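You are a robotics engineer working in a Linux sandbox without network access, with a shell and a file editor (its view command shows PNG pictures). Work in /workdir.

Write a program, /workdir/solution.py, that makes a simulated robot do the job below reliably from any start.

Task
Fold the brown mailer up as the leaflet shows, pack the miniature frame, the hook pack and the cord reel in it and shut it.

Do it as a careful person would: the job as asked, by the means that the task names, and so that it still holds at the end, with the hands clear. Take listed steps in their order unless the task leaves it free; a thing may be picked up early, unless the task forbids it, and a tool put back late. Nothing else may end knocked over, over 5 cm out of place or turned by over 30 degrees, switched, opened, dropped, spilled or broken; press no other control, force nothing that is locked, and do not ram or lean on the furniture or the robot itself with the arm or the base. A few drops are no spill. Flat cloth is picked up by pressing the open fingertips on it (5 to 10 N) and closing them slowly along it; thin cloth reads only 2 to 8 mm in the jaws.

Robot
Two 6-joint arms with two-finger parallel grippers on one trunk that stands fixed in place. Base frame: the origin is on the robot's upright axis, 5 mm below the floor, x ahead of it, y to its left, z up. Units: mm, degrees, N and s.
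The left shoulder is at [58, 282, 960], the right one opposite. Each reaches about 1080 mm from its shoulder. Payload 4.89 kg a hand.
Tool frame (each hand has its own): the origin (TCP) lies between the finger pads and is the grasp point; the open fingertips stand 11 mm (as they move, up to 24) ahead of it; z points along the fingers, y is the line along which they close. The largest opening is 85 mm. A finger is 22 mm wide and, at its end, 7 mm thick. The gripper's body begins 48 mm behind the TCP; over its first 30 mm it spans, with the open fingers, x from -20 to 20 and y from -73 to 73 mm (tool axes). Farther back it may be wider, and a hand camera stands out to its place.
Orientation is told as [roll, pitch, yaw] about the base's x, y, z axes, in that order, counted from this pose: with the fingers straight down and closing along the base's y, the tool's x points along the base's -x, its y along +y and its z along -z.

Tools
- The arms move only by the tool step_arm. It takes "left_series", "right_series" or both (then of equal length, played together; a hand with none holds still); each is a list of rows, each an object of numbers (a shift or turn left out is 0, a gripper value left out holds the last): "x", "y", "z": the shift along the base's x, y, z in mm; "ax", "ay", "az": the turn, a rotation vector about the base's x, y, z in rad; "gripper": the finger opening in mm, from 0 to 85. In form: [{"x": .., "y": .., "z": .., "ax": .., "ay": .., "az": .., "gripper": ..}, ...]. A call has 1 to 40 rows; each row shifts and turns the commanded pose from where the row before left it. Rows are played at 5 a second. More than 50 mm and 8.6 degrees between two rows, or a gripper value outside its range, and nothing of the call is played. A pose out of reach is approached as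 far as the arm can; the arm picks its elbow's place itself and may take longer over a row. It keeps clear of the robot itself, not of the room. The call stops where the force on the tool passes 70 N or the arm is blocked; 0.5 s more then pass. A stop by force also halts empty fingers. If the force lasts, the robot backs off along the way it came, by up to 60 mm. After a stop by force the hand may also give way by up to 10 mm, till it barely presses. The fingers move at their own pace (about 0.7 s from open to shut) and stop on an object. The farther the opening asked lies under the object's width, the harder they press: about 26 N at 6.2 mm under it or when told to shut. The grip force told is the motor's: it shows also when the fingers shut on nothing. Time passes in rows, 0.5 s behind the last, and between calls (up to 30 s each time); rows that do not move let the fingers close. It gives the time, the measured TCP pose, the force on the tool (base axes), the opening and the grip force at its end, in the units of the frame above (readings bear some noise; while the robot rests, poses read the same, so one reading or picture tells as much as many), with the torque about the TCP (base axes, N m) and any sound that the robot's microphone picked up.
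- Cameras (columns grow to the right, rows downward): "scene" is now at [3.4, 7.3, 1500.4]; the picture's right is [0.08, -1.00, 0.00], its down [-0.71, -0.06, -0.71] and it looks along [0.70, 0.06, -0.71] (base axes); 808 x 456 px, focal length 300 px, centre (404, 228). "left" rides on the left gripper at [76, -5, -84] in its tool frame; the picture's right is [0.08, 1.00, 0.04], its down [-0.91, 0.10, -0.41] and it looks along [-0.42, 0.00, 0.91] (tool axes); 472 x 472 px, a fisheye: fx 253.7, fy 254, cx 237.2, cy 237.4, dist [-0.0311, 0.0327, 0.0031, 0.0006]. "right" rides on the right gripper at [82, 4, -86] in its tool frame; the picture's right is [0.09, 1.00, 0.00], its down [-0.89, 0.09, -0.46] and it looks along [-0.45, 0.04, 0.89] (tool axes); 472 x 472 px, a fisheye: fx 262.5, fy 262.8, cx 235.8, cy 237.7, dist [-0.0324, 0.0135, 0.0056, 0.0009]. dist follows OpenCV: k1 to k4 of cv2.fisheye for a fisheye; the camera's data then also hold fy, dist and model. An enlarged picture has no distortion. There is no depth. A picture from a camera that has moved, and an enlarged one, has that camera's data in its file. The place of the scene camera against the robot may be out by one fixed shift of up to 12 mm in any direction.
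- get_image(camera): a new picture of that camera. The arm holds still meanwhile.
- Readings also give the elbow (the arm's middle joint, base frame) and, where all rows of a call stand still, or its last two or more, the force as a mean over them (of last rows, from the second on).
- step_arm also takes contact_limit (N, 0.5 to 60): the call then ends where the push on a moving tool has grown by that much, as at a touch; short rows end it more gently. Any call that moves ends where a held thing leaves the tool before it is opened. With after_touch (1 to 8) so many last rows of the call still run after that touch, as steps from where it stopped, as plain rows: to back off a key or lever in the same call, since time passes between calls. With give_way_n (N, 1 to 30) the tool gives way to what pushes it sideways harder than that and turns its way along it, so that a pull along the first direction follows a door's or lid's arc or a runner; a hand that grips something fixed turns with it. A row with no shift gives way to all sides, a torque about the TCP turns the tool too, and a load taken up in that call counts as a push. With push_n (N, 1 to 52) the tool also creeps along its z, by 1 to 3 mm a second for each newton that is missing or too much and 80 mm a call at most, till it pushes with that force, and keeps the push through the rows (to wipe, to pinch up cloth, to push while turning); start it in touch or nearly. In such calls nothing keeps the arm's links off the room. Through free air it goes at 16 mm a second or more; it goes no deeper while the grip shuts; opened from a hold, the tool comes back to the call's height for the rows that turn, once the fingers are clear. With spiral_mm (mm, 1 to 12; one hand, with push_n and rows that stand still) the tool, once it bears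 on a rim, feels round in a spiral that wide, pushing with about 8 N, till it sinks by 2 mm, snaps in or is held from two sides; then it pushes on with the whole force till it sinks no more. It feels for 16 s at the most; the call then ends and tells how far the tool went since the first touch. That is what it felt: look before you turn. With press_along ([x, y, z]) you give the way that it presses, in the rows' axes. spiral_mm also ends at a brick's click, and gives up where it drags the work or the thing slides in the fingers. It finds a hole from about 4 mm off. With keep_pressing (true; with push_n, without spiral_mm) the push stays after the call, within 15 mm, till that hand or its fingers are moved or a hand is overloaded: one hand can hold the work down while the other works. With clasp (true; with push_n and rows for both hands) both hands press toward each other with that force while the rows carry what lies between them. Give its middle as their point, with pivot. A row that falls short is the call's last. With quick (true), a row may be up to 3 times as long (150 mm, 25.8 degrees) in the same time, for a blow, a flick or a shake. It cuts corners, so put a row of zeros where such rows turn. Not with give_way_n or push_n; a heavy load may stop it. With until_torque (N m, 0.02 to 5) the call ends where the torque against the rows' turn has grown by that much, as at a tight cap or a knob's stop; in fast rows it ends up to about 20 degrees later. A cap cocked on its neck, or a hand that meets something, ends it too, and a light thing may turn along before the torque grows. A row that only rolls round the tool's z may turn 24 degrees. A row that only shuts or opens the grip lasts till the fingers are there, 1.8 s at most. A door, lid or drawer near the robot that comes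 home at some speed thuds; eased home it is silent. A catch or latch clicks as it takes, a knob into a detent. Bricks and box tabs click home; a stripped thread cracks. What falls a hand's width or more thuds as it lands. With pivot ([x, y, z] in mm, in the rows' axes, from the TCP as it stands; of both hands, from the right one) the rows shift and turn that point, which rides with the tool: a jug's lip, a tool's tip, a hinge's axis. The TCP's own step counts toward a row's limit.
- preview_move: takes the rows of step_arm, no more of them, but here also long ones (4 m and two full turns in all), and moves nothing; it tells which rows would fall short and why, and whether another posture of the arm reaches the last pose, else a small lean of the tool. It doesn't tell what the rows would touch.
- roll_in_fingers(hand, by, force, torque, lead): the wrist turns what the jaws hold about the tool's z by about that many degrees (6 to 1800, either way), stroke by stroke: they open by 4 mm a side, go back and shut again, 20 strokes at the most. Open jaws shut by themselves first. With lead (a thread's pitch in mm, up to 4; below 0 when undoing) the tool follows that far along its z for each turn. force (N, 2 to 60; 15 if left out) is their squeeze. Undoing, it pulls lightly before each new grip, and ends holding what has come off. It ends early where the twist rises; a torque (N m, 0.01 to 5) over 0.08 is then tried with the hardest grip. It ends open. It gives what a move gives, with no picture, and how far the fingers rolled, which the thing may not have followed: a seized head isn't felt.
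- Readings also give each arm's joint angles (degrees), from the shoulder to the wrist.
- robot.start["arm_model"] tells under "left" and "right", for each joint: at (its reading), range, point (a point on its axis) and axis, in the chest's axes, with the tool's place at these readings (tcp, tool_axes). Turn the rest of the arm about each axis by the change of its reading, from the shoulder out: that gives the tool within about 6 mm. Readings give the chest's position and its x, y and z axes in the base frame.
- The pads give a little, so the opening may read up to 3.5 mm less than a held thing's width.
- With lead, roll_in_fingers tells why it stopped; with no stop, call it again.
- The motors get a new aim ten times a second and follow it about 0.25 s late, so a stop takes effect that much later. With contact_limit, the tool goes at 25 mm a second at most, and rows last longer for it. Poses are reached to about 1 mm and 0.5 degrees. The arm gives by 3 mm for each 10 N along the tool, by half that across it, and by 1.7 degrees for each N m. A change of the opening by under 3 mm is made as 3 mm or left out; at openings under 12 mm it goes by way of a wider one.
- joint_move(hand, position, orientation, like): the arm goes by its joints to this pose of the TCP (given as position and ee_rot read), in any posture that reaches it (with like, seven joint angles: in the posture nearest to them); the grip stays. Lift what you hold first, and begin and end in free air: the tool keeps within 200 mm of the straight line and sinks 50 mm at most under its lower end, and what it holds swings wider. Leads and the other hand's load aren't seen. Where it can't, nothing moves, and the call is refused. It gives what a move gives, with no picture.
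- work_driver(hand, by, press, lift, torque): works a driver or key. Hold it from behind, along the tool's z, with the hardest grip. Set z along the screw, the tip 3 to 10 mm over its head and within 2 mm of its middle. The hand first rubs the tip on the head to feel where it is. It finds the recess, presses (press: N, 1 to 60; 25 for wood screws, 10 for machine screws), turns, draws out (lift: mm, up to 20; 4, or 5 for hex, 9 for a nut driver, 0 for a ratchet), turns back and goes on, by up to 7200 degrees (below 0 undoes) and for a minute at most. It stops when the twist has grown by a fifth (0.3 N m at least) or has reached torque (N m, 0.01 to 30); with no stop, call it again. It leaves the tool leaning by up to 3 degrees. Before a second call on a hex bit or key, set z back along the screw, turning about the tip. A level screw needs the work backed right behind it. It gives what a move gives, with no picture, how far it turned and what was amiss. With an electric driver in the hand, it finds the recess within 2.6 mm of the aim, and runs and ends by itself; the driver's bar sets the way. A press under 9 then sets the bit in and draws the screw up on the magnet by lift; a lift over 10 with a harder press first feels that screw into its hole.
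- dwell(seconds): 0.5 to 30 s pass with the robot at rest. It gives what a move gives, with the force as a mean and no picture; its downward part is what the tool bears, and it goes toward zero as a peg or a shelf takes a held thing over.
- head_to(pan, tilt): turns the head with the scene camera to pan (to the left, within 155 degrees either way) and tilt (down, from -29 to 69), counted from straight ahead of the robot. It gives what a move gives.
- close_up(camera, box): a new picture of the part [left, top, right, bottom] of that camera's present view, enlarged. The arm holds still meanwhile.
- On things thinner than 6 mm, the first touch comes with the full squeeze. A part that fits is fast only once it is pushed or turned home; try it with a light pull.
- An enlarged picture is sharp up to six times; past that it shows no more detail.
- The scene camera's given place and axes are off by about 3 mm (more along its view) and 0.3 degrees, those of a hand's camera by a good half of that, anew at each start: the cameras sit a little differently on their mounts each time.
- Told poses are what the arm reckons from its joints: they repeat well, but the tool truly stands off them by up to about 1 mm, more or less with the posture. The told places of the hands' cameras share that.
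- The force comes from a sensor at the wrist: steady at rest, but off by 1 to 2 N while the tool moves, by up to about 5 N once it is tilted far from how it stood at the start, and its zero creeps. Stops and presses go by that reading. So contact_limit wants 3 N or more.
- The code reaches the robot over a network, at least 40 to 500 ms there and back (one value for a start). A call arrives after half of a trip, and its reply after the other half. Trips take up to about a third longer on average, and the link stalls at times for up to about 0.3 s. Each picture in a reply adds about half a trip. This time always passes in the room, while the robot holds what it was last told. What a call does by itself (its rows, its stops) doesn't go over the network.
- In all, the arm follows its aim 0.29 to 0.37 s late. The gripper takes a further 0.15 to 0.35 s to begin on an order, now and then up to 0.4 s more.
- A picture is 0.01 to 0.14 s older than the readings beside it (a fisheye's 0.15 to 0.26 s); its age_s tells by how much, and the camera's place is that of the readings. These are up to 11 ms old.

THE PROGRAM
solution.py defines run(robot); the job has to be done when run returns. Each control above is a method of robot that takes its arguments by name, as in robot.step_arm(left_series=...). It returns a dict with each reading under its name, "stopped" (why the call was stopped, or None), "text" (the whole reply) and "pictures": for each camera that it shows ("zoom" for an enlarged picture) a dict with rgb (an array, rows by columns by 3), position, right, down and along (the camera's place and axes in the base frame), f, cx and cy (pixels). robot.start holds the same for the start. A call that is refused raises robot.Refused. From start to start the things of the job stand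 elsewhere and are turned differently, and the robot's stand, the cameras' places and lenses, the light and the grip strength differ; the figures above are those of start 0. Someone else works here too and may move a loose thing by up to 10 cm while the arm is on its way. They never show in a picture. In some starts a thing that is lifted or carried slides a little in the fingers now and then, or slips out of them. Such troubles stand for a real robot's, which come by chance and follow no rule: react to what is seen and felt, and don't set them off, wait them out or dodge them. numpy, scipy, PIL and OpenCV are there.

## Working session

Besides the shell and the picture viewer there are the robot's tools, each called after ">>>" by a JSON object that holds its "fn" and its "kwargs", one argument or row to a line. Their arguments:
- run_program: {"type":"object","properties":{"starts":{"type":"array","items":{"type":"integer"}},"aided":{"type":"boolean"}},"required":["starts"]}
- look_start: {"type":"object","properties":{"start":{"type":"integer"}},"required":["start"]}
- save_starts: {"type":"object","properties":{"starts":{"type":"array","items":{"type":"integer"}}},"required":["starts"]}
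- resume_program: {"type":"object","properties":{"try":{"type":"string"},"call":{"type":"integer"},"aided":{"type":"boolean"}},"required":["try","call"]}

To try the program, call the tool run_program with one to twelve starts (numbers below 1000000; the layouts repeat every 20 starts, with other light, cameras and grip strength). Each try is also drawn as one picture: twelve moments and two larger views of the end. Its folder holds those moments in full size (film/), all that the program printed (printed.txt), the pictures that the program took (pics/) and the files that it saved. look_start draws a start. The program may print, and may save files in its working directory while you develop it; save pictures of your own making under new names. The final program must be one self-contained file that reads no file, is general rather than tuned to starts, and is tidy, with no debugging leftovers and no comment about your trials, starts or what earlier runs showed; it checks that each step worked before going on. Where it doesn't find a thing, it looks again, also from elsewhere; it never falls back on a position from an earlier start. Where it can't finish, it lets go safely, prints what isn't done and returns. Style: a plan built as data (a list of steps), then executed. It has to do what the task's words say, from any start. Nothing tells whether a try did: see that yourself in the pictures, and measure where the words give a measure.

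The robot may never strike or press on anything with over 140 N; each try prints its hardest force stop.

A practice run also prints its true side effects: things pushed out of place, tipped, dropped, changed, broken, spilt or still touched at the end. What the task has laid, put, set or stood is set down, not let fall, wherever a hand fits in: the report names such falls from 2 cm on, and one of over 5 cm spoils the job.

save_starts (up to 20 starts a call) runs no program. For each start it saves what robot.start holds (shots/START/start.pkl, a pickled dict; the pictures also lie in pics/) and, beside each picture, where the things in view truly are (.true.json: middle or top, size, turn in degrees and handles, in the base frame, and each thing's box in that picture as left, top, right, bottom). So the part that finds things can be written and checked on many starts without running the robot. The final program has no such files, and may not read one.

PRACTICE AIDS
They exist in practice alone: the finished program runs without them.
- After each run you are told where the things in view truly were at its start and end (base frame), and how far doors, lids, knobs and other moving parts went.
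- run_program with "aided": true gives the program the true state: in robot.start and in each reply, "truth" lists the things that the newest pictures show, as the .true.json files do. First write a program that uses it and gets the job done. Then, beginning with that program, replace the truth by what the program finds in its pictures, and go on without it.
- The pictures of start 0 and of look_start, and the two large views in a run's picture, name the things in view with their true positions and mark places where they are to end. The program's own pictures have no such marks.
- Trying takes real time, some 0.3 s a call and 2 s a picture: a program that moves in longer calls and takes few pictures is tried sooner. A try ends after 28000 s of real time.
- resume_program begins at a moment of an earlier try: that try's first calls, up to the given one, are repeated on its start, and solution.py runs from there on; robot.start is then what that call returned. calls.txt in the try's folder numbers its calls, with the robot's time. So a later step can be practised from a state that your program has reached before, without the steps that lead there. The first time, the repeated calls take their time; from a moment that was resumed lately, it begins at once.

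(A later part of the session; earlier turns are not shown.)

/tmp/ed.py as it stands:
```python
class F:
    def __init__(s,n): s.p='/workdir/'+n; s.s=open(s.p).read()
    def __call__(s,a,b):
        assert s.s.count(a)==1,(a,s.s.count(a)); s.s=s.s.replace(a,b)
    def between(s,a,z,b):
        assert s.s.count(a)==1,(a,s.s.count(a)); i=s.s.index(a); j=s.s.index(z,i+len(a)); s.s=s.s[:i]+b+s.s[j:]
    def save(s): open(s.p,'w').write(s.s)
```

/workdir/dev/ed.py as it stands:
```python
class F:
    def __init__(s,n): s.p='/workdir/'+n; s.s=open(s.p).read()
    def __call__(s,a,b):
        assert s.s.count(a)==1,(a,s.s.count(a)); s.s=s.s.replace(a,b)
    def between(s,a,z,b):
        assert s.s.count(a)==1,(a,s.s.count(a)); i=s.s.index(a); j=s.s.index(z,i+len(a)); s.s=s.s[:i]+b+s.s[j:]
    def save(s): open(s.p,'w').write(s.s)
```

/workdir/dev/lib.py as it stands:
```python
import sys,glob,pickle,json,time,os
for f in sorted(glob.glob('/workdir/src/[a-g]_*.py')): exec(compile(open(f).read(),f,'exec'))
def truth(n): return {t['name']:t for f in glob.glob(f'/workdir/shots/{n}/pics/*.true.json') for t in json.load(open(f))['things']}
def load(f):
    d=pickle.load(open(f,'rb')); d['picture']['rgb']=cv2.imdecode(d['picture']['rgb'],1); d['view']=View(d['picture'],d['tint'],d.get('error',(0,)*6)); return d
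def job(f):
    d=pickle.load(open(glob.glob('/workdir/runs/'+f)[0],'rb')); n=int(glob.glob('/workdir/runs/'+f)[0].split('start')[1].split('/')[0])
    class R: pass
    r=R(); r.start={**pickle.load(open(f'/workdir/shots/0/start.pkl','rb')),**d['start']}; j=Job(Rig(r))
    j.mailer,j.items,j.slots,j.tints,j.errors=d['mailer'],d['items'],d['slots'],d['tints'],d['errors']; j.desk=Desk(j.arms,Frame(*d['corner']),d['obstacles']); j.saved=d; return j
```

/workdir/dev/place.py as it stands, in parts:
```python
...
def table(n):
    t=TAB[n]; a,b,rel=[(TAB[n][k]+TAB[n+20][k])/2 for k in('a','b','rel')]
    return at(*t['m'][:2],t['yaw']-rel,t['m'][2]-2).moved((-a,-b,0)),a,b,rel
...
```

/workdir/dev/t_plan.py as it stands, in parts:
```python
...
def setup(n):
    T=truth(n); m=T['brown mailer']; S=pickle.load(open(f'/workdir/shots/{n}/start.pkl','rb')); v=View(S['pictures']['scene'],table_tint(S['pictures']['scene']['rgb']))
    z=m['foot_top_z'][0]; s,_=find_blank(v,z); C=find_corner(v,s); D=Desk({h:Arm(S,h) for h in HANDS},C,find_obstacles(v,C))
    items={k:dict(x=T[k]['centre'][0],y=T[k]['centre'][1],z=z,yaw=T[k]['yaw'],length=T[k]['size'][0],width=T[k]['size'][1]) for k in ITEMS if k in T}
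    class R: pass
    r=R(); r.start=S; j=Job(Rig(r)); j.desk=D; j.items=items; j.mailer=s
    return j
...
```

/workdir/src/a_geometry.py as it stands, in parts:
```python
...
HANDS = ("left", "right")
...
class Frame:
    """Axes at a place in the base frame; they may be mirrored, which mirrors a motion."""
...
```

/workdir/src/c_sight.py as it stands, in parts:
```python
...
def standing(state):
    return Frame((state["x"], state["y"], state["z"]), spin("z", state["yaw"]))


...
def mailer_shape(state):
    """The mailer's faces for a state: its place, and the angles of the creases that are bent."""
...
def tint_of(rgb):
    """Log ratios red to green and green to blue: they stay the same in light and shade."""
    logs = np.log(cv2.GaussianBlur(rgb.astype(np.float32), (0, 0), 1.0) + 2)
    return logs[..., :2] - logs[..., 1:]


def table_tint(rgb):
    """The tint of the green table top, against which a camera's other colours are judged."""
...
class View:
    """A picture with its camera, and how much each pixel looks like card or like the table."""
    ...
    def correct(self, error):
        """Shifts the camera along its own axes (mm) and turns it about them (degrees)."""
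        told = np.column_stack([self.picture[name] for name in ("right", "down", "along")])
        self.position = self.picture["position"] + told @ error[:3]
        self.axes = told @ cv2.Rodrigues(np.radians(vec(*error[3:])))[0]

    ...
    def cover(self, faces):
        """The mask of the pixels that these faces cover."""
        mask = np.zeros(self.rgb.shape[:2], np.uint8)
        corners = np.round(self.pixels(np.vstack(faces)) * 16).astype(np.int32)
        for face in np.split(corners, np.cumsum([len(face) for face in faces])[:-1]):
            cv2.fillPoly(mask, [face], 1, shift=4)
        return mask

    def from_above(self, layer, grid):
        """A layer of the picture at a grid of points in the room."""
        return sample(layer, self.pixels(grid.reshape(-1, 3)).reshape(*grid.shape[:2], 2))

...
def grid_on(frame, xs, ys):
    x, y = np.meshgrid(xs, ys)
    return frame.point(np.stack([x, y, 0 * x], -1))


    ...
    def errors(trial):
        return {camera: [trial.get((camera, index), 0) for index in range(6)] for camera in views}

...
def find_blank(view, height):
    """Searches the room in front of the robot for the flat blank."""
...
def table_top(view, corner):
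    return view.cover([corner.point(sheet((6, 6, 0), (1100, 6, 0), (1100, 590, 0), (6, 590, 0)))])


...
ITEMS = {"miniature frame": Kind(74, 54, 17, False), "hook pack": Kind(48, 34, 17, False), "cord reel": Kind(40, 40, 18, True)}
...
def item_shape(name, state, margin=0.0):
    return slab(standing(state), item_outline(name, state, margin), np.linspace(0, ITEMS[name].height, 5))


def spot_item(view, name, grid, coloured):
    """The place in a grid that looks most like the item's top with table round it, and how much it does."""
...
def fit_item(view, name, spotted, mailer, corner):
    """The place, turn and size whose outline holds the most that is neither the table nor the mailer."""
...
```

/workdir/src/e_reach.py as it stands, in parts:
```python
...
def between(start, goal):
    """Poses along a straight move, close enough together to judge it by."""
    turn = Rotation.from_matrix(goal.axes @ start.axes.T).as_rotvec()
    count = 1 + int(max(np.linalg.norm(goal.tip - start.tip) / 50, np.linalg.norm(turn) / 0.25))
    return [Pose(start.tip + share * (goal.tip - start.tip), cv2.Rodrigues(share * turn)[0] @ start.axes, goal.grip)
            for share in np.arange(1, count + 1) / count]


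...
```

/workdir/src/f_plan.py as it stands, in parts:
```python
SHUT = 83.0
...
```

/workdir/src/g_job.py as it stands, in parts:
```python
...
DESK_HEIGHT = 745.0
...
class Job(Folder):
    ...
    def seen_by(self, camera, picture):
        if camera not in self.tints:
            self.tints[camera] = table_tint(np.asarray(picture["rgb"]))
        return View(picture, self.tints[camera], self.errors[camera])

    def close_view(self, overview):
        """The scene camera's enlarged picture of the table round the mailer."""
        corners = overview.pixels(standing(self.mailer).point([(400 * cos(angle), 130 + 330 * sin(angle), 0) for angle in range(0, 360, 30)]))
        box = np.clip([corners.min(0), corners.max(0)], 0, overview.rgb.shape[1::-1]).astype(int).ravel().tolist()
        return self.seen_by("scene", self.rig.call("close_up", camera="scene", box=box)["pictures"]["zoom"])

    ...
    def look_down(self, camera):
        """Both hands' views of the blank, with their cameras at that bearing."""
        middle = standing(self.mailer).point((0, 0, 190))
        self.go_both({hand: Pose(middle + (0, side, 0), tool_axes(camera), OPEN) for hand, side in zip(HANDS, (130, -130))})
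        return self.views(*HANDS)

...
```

View /workdir/dev/m.png

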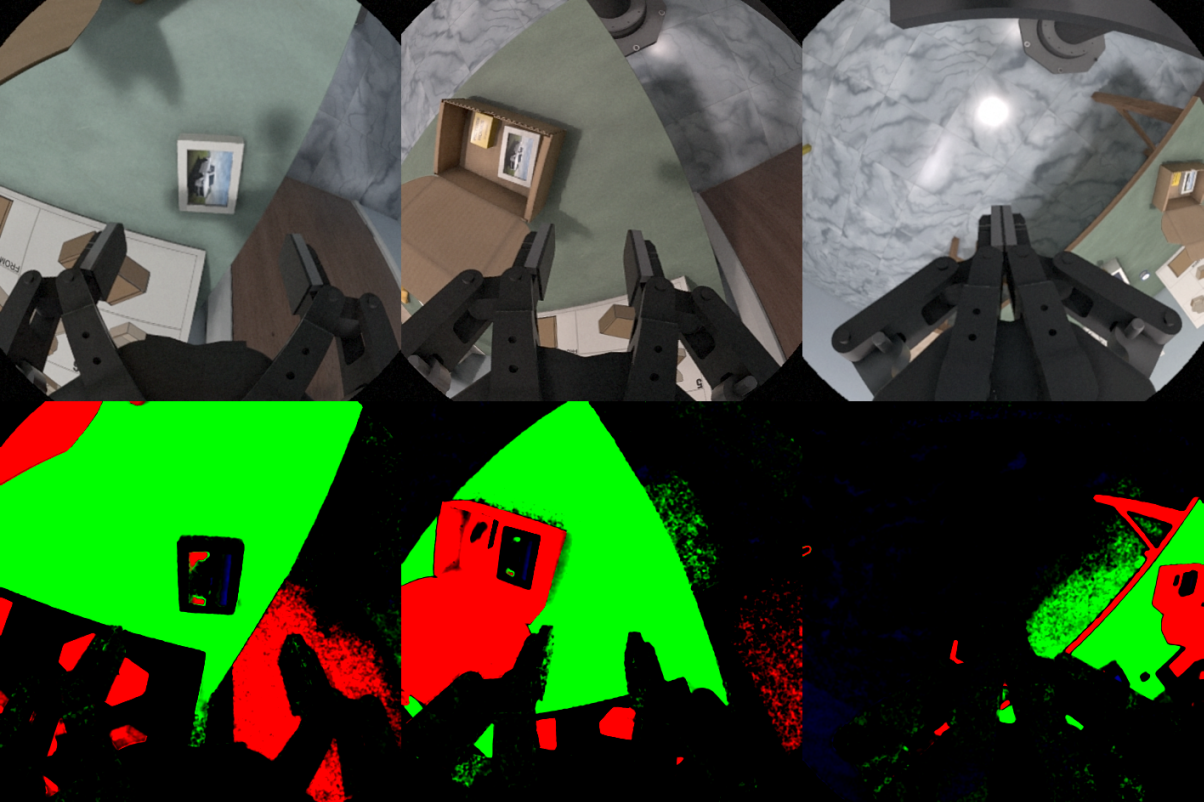

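```bash
cd /workdir && cat > /tmp/e3.py <<'E'
from ed import F
c=F('src/c_sight.py')
c.between("def table_tint(rgb):","def ramp","")
c('''    """A picture with its camera, and how much each pixel looks like card or like the table."""

    def __init__(self, picture, green, error=(0,) * 6):
        self.picture, self.rgb = picture, np.asarray(picture["rgb"])
        self.correct(error)
        self.red, self.yellow = np.moveaxis(tint_of(self.rgb) - green, 2, 0)
        self.bright = cv2.GaussianBlur(self.rgb.max(2).astype(np.float32), (0, 0), 1.0)
''','''    """A picture with its camera, and how much each pixel looks like card or like the table.

    Colours are judged against the table's tint or, while that is not known, against the picture's usual one.
    """

    def __init__(self, picture, green, error):
        self.picture, self.rgb = picture, np.asarray(picture["rgb"])
        self.correct(error)
        self.tint = tint_of(self.rgb)
        self.bright = cv2.GaussianBlur(self.rgb.max(2).astype(np.float32), (0, 0), 1.0)
        green = np.median(self.tint[self.bright > 40], 0) if green is None else green
        self.red, self.yellow = np.moveaxis(self.tint - green, 2, 0)
''')
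c('''def fit_mailer(views''','''def table_tint(view, mailer):
    """The tint of the table top round the flat blank's lid."""
    grid = grid_on(standing(mailer), np.arange(-220, 221, 4), np.arange(70, 300, 4))
    bare = view.lit * (1 - view.card) * (1 - view.cover(mailer_shape(mailer)))
    tints = view.from_above(view.tint, grid)[view.from_above(bare, grid) > 0.9]
    return np.median(tints[tints[:, 0] <= np.percentile(tints[:, 0], 70)], 0)


def fit_mailer(views''')
c('''def spot_item(view, name, grid, coloured):''','''def spot_item(view, name, grid, clear, coloured):''')
c('''    layers = (middle, rim, view.table + view.card / 2) if coloured else (1 - view.table, view.lit - view.table, view.table)
''','''    layers = (clear * middle, rim, view.table + view.card / 2) if coloured else (1 - view.table, view.lit - view.table, view.table)
''')
c("def fit_item(view, name, spotted, mailer, corner):","def fit_item(view, name, spotted, mailer, clear):")
c("layer = table_top(view, corner) * (view.lit - 2 * view.table","layer = clear * (view.lit - 2 * view.table")
e=F('src/e_reach.py')
e("self.arms, self.corner = arms, corner","self.arms, self.corner, self.obstacles = arms, corner, obstacles")
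f=F('src/f_plan.py'); f("SHUT = 83.0\n",""); f('{"lid": SHUT}','{"lid": 75}')
g=F('src/g_job.py')
g('''        if camera not in self.tints:
            self.tints[camera] = table_tint(np.asarray(picture["rgb"]))
        return View(picture, self.tints[camera], self.errors[camera])
''','''        return View(picture, self.tints.get(camera), self.errors[camera])

    def balanced(self, camera, view):
        """Learns how a camera shows the table's colour from a view of the flat blank, and judges that view anew."""
        self.tints[camera] = table_tint(view, self.mailer)
        return self.seen_by(camera, view.picture)
''')
g('''        close = self.close_view(overview)
        self.mailer, _ = fit_mailer(self.look_down(180), self.mailer,''','''        overview = self.balanced("scene", overview)
        close = self.close_view(overview)
        self.mailer, _ = fit_mailer([*map(self.balanced, HANDS, self.look_down(180))], self.mailer,''')
g('''        item, likeness = spot_item(view, name, grid_on(Frame((*centre[:2], self.mailer["z"]), np.eye(3)), marks, marks), coloured)
        return dict(fit_item(view, name, item, self.mailer, self.desk.corner)''','''        clear = table_top(view, self.desk.corner) * (1 - view.cover(self.desk.obstacles))
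        item, likeness = spot_item(view, name, grid_on(Frame((*centre[:2], self.mailer["z"]), np.eye(3)), marks, marks), clear, coloured)
        return dict(fit_item(view, name, item, self.mailer, clear)''')
g('''                return grasp
        raise Trouble''','''                return grasp
        del self.items[name]
        raise Trouble''')
x=F('dev/xlib.py'); x.between("_Desk=Desk","class XJob","")
t=F('dev/t_plan.py'); t("v=View(S['pictures']['scene'],table_tint(S['pictures']['scene']['rgb']))","v=View(S['pictures']['scene'],None,(0,)*6)"); t("s,_=find_blank(v,z); ","s,_=find_blank(v,z); v=View(v.picture,table_tint(v,s),(0,)*6); ")
for q in(c,e,f,g,x,t): q.save()
E
cp -r src /tmp/src_045 && cd /tmp && python3 e3.py && cd /workdir; cat > dev/t_tint.py <<'E'
from lib import *
Z=(0,)*6
for r in sys.argv[1:]:
  for f in sorted(glob.glob(f'/workdir/runs/{r}*')):
    d=load(f+'/v003_scene.pkl'); v=View(d['picture'],None,Z); s,m=find_blank(v,DESK_HEIGHT); t=d['truth']['brown mailer']
    o=f"{f[-2:]} m{m:.2f} e{np.hypot(s['x']-t['centre'][0],s['y']-t['centre'][1]):.0f} {(100*(table_tint(v,s)-d['tint'])).round()}"
    for g in sorted(glob.glob(f+'/v00[78]_[lr]*.pkl')):
        d=load(g); v=View(d['picture'],None,Z); o+=f" {(100*(table_tint(v,s)-d['tint'])).round()}"
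    print(o.replace('.]',']').replace('. ',' ').replace('[ ','['),end=' | ')
E
cd dev; export OMP_NUM_THREADS=1; python3 t_tint.py 041 042 > /tmp/a.txt & python3 t_tint.py 045 044_start46 044_start55; wait; cat /tmp/a.txt
```

```text
41 m0.98 e5 [0 0] [-0  1] [-0  1] | 47 m0.98 e10 [-0  0] [-0  0] [-1  0] | 48 m0.99 e4 [-0  0] [-1  1] [-1  1] | 49 m0.99 e9 [-1  0] [-1  1] [-2  1] | 51 m1.00 e10 [-0  0] [-1  1] [-1  1] | 52 m0.98 e12 [0 -0] [-0  0] [-1  0] | 56 m0.99 e5 [0 0] [-0  0] [-1  1] | 57 m1.00 e13 [-0  1] [0 0] [-2  2] | 58 m1.00 e9 [-0 -0] [-0  1] [-0  1] | 59 m0.98 e15 [-17 -23] | 46 m0.98 e4 [-0  1] [-1  1] [-0  1] | 55 m0.98 e4 [-1  0] [-1  0] [-1  0] | t0 m0.98 e7 [0 0] [0 1] [-0  1] | 10 m0.98 e0 [0 0] [-0  1] [-1  1] | t2 m1.00 e17 [-0  0] [0 0] [-0  0] | t3 m1.00 e7 [-0  0] [-1  1] [-1  1] | t4 m0.99 e4 [-0  0] [-0  1] [-1  1] | t7 m0.98 e9 [-0  0] [-1  0] [-2  1] | 40 m0.99 e16 [-0  0] [0 1] [-0  0] | 42 m1.00 e21 [-0  0] [-0  1] [-0  1] | 43 m0.98 e2 [-0  0] [-0  0] [-1  1] | 44 m0.98 e7 [-0  1] [-1  1] [-1  1] | 45 m0.99 e13 [-0  0] [-1  1] [-1  1] | 47 m0.98 e10 [-0  0] [-0  0] [-1  0] | 53 m0.99 e14 [0 1] [-1  0] [-1  1] | 54 m1.00 e12 [0 1] [-0  1] [-1  1] | 
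```

```bash
cd /workdir/dev; cat > /tmp/t.py <<'E'
import sys; sys.path.insert(0,'/workdir/dev')
from lib import *
for f in sorted(glob.glob('/workdir/runs/04[45]_*')):
    for g in sorted(glob.glob(f+'/v[23]*.pkl')):
        q=pickle.load(open(g,'rb'))
        if q['goal']=='pack the hook pack' and 'packed' in q['why'] and np.linalg.norm(q['picture']['position']-standing(q['mailer']).origin)<420:
            d=load(g); v=d['view']; t=d['truth']['hook pack']; it=dict(x=t['centre'][0],y=t['centre'][1],z=d['mailer']['z']+3,yaw=t['yaw'],length=t['size'][0],width=t['size'][1])
            m=v.cover(item_shape('hook pack',it,-3)[-1:])>0; o=(v.cover(mailer_shape(d['mailer']))>0)&(v.red>.15)
            for k in ITEMS:
                t=d['truth'][k]; o&=v.cover(item_shape(k,dict(x=t['centre'][0],y=t['centre'][1],z=it['z'],yaw=t['yaw'],length=t['size'][0],width=t['size'][1]),5))==0
            p=lambda k,ps:' '.join(str((100*np.percentile(a[k],ps)).round().astype(int)) for a in(v.yellow,v.yellow-v.red))
            print(f[-2:],p(m,(25,75)),'|',p(o,(50,98))); break
E
python3 /tmp/t.py
```

```text
40 [139 176] [105 142] | [20 31] [-16  -6]
42 [79 92] [43 55] | [14 50] [-22  -6]
43 [ 94 107] [62 75] | [13 20] [-17  -8]
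45 [ 92 109] [57 74] | [24 54] [-8  9]
46 [17 18] [-19 -18] | [17 45] [-19   0]
47 [32 64] [ 9 37] | [16 52] [-16   8]
49 [81 95] [48 62] | [11 24] [-23  -4]
55 [103 114] [70 80] | [14 22] [-18  -9]
47 [87 97] [59 68] | [16 57] [-17   7]
48 [122 154] [ 74 106] | [14 23] [-29 -17]
49 [ 86 100] [53 66] | [11 22] [-23  -6]
51 [ 0 20] [-18  -4] | [11 42] [-21  -4]
52 [142 164] [104 125] | [16 42] [-17  -2]
56 [128 150] [ 88 108] | [17 23] [-14  -8]
57 [ 78 101] [46 67] | [14 30] [-20  -1]
58 [127 156] [ 92 121] | [20 33] [-16  -2]
```

```bash
cd /workdir && wc -l src/*.py && cat dev/b.sh
```

```text
   74 src/a_geometry.py
   77 src/b_rig.py
  374 src/c_sight.py
  403 src/d_folds.py
  156 src/e_reach.py
  114 src/f_plan.py
  382 src/g_job.py
 1580 total
#!/bin/bash
# b.sh [truth-threshold] [stop-goal] [resume job.pkl] [tries]
cd /workdir; cat src/[a-g]_*.py dev/xlib.py > solution.py
python3 - "$@" >> solution.py <<'P'
import sys,zlib,pickle,numpy as np
a=sys.argv[1:]+['']*4
print('USE_TRUTH=',a[0] or 0); print('STOP=',repr(a[1])); print('TRIES=',a[3] or 1)
if a[2]: d=pickle.load(open(a[2],'rb')); print('RESUME=',repr(zlib.compress(pickle.dumps(d))))
else: print('RESUME=None')
P
```

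```bash
cd /workdir && cat src/a_geometry.py src/b_rig.py
```

```text
import re
from collections import namedtuple
from itertools import product
from operator import itemgetter

import cv2
import numpy as np
from scipy.ndimage import distance_transform_edt
from scipy.optimize import least_squares
from scipy.spatial import cKDTree
from scipy.spatial.transform import Rotation

HANDS = ("left", "right")
DOWN = np.diag([-1.0, 1.0, -1.0])
OPEN = 85.0

# A hand's pose: the point midway between the fingertips, the tool's axes and the opening.
Pose = namedtuple("Pose", "tip axes grip")


def vec(*values):
    return np.array(values, float)


def sin(degrees):
    return np.sin(np.radians(degrees))


def cos(degrees):
    return np.cos(np.radians(degrees))


def spin(axis, degrees):
    """The rotation about an axis, given as "x", "y", "z" or a unit vector."""
    if isinstance(axis, str):
        axis = np.eye(3)["xyz".index(axis)]
    return cv2.Rodrigues(np.radians(degrees) * np.asarray(axis, float))[0]


def tool_axes(camera, lean=0.0, toward=0.0):
    """Fingers down with the camera at one bearing, then the hand leant toward another."""
    return spin((-sin(toward), cos(toward), 0), lean) @ spin("z", camera - 180) @ DOWN


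def finger_reach(grip):
    """How far the fingertips stand ahead of the TCP at an opening."""
    return np.sqrt(57.5 ** 2 - (grip / 2 - 5.5) ** 2) - 33.0


def tcp_of(pose):
    return pose.tip - pose.axes[:, 2] * finger_reach(pose.grip)


class Frame:
    """Axes at a place in the base frame; they may be mirrored, which mirrors a motion."""

    def __init__(self, origin, axes):
        self.origin, self.axes = np.asarray(origin, float), axes

    def point(self, local):
        return self.origin + np.asarray(local, float) @ self.axes.T

    def local(self, point):
        return (np.asarray(point, float) - self.origin) @ self.axes

    def pose(self, tip, axes, grip=0.0):
        handed = np.diag([1.0, np.sign(np.linalg.det(self.axes)), 1.0])
        return Pose(self.point(tip), self.axes @ axes @ handed, float(grip))

    def moved(self, shift=(0, 0, 0), turn=0.0):
        return Frame(self.point(shift), self.axes @ spin("z", turn))

    def side(self, sign):
        return Frame(self.origin, self.axes @ np.diag([sign, 1.0, 1.0]))


class Trouble(Exception):
    """A step cannot go on as planned."""


class Displaced(Trouble):
    """The mailer lies elsewhere than the plan takes for granted."""


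class Rig:
    """Moves the hands along lists of poses and keeps the newest readings."""

    def __init__(self, robot):
        self.robot = robot
        self.state, self.clicks = dict(robot.start), 0
        self.aim = {hand: self.pose(hand) for hand in HANDS}

    def call(self, control, **arguments):
        reply = getattr(self.robot, control)(**arguments)
        self.state.update(reply)
        self.clicks += sum(line.count("click") for line in reply["text"].splitlines() if line.startswith("heard"))
        return reply

    def width(self, hand):
        return float(np.clip(self.state[hand + "_width"], 0, OPEN))

    def force(self, hand):
        return vec(*self.state[hand + "_contact_force"])

    def pose(self, hand, grip=None):
        """The measured pose, with the tip reckoned for the measured or a given opening."""
        grip = self.width(hand) if grip is None else grip
        axes = Rotation.from_euler("xyz", self.state[hand + "_ee_rot"], degrees=True).as_matrix() @ DOWN
        return Pose(self.state[hand + "_position"] + axes[:, 2] * finger_reach(grip), axes, grip)

    def rows(self, paths, step, turn):
        """The rows that lead the hands through their poses together, and which pose each row heads for."""
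        series, heading = {hand: [] for hand in paths}, []
        at = {hand: self.aim[hand] for hand in paths}
        for index, poses in enumerate(zip(*paths.values())):
            goals = dict(zip(paths, poses))
            changes = {hand: np.r_[tcp_of(goal) - tcp_of(at[hand]),
                                   Rotation.from_matrix(goal.axes @ at[hand].axes.T).as_rotvec()]
                       for hand, goal in goals.items()}
            count = 1 + int(max(max(np.linalg.norm(change[:3]) / step, np.degrees(np.linalg.norm(change[3:])) / turn)
                                for change in changes.values()))
            for hand, change in changes.items():
                row = dict(zip(("x", "y", "z", "ax", "ay", "az"), (change / count).tolist()))
                grip = {"gripper": goals[hand].grip} if goals[hand].grip != at[hand].grip else {}
                series[hand] += [{**row, **grip}] + [row] * (count - 1)
            heading += [index] * count
            at = goals
        return series, heading

    def move(self, paths, step=45.0, turn=8.0, settle=0, holding=False, **options):
        """Plays {hand: pose or poses}; returns why it was stopped, or None.

        Unless the hand is meant to be holding something, it goes on when card slides out from between its fingers.
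        """
        paths = {hand: [path] if isinstance(path, Pose) else path for hand, path in paths.items()}
        paths = {hand: path + path[-1:] * settle for hand, path in paths.items()}
        series, heading = self.rows(paths, step, turn)
        for first in range(0, len(heading), 40):
            reply = self.call("step_arm", **{hand + "_series": rows[first:first + 40] for hand, rows in series.items()}, **options)
            stopped = "out of reach" if "out of reach" in reply["text"] else reply["stopped"]
            if stopped:
                break
        row = re.search(r"in row (\d+)", stopped or "")
        reached = heading[:first + (int(row[1]) if row else 40)][-1]
        for hand, path in paths.items():
            self.aim[hand] = path[reached]
        for hand in HANDS if stopped else paths if "push_n" in options else ():
            self.aim[hand] = self.pose(hand, self.aim[hand].grip)
        if stopped and "left the tool" in stopped and not holding:
            return self.move({hand: path[reached:] for hand, path in paths.items()}, step, turn, **options)
        return stopped
```

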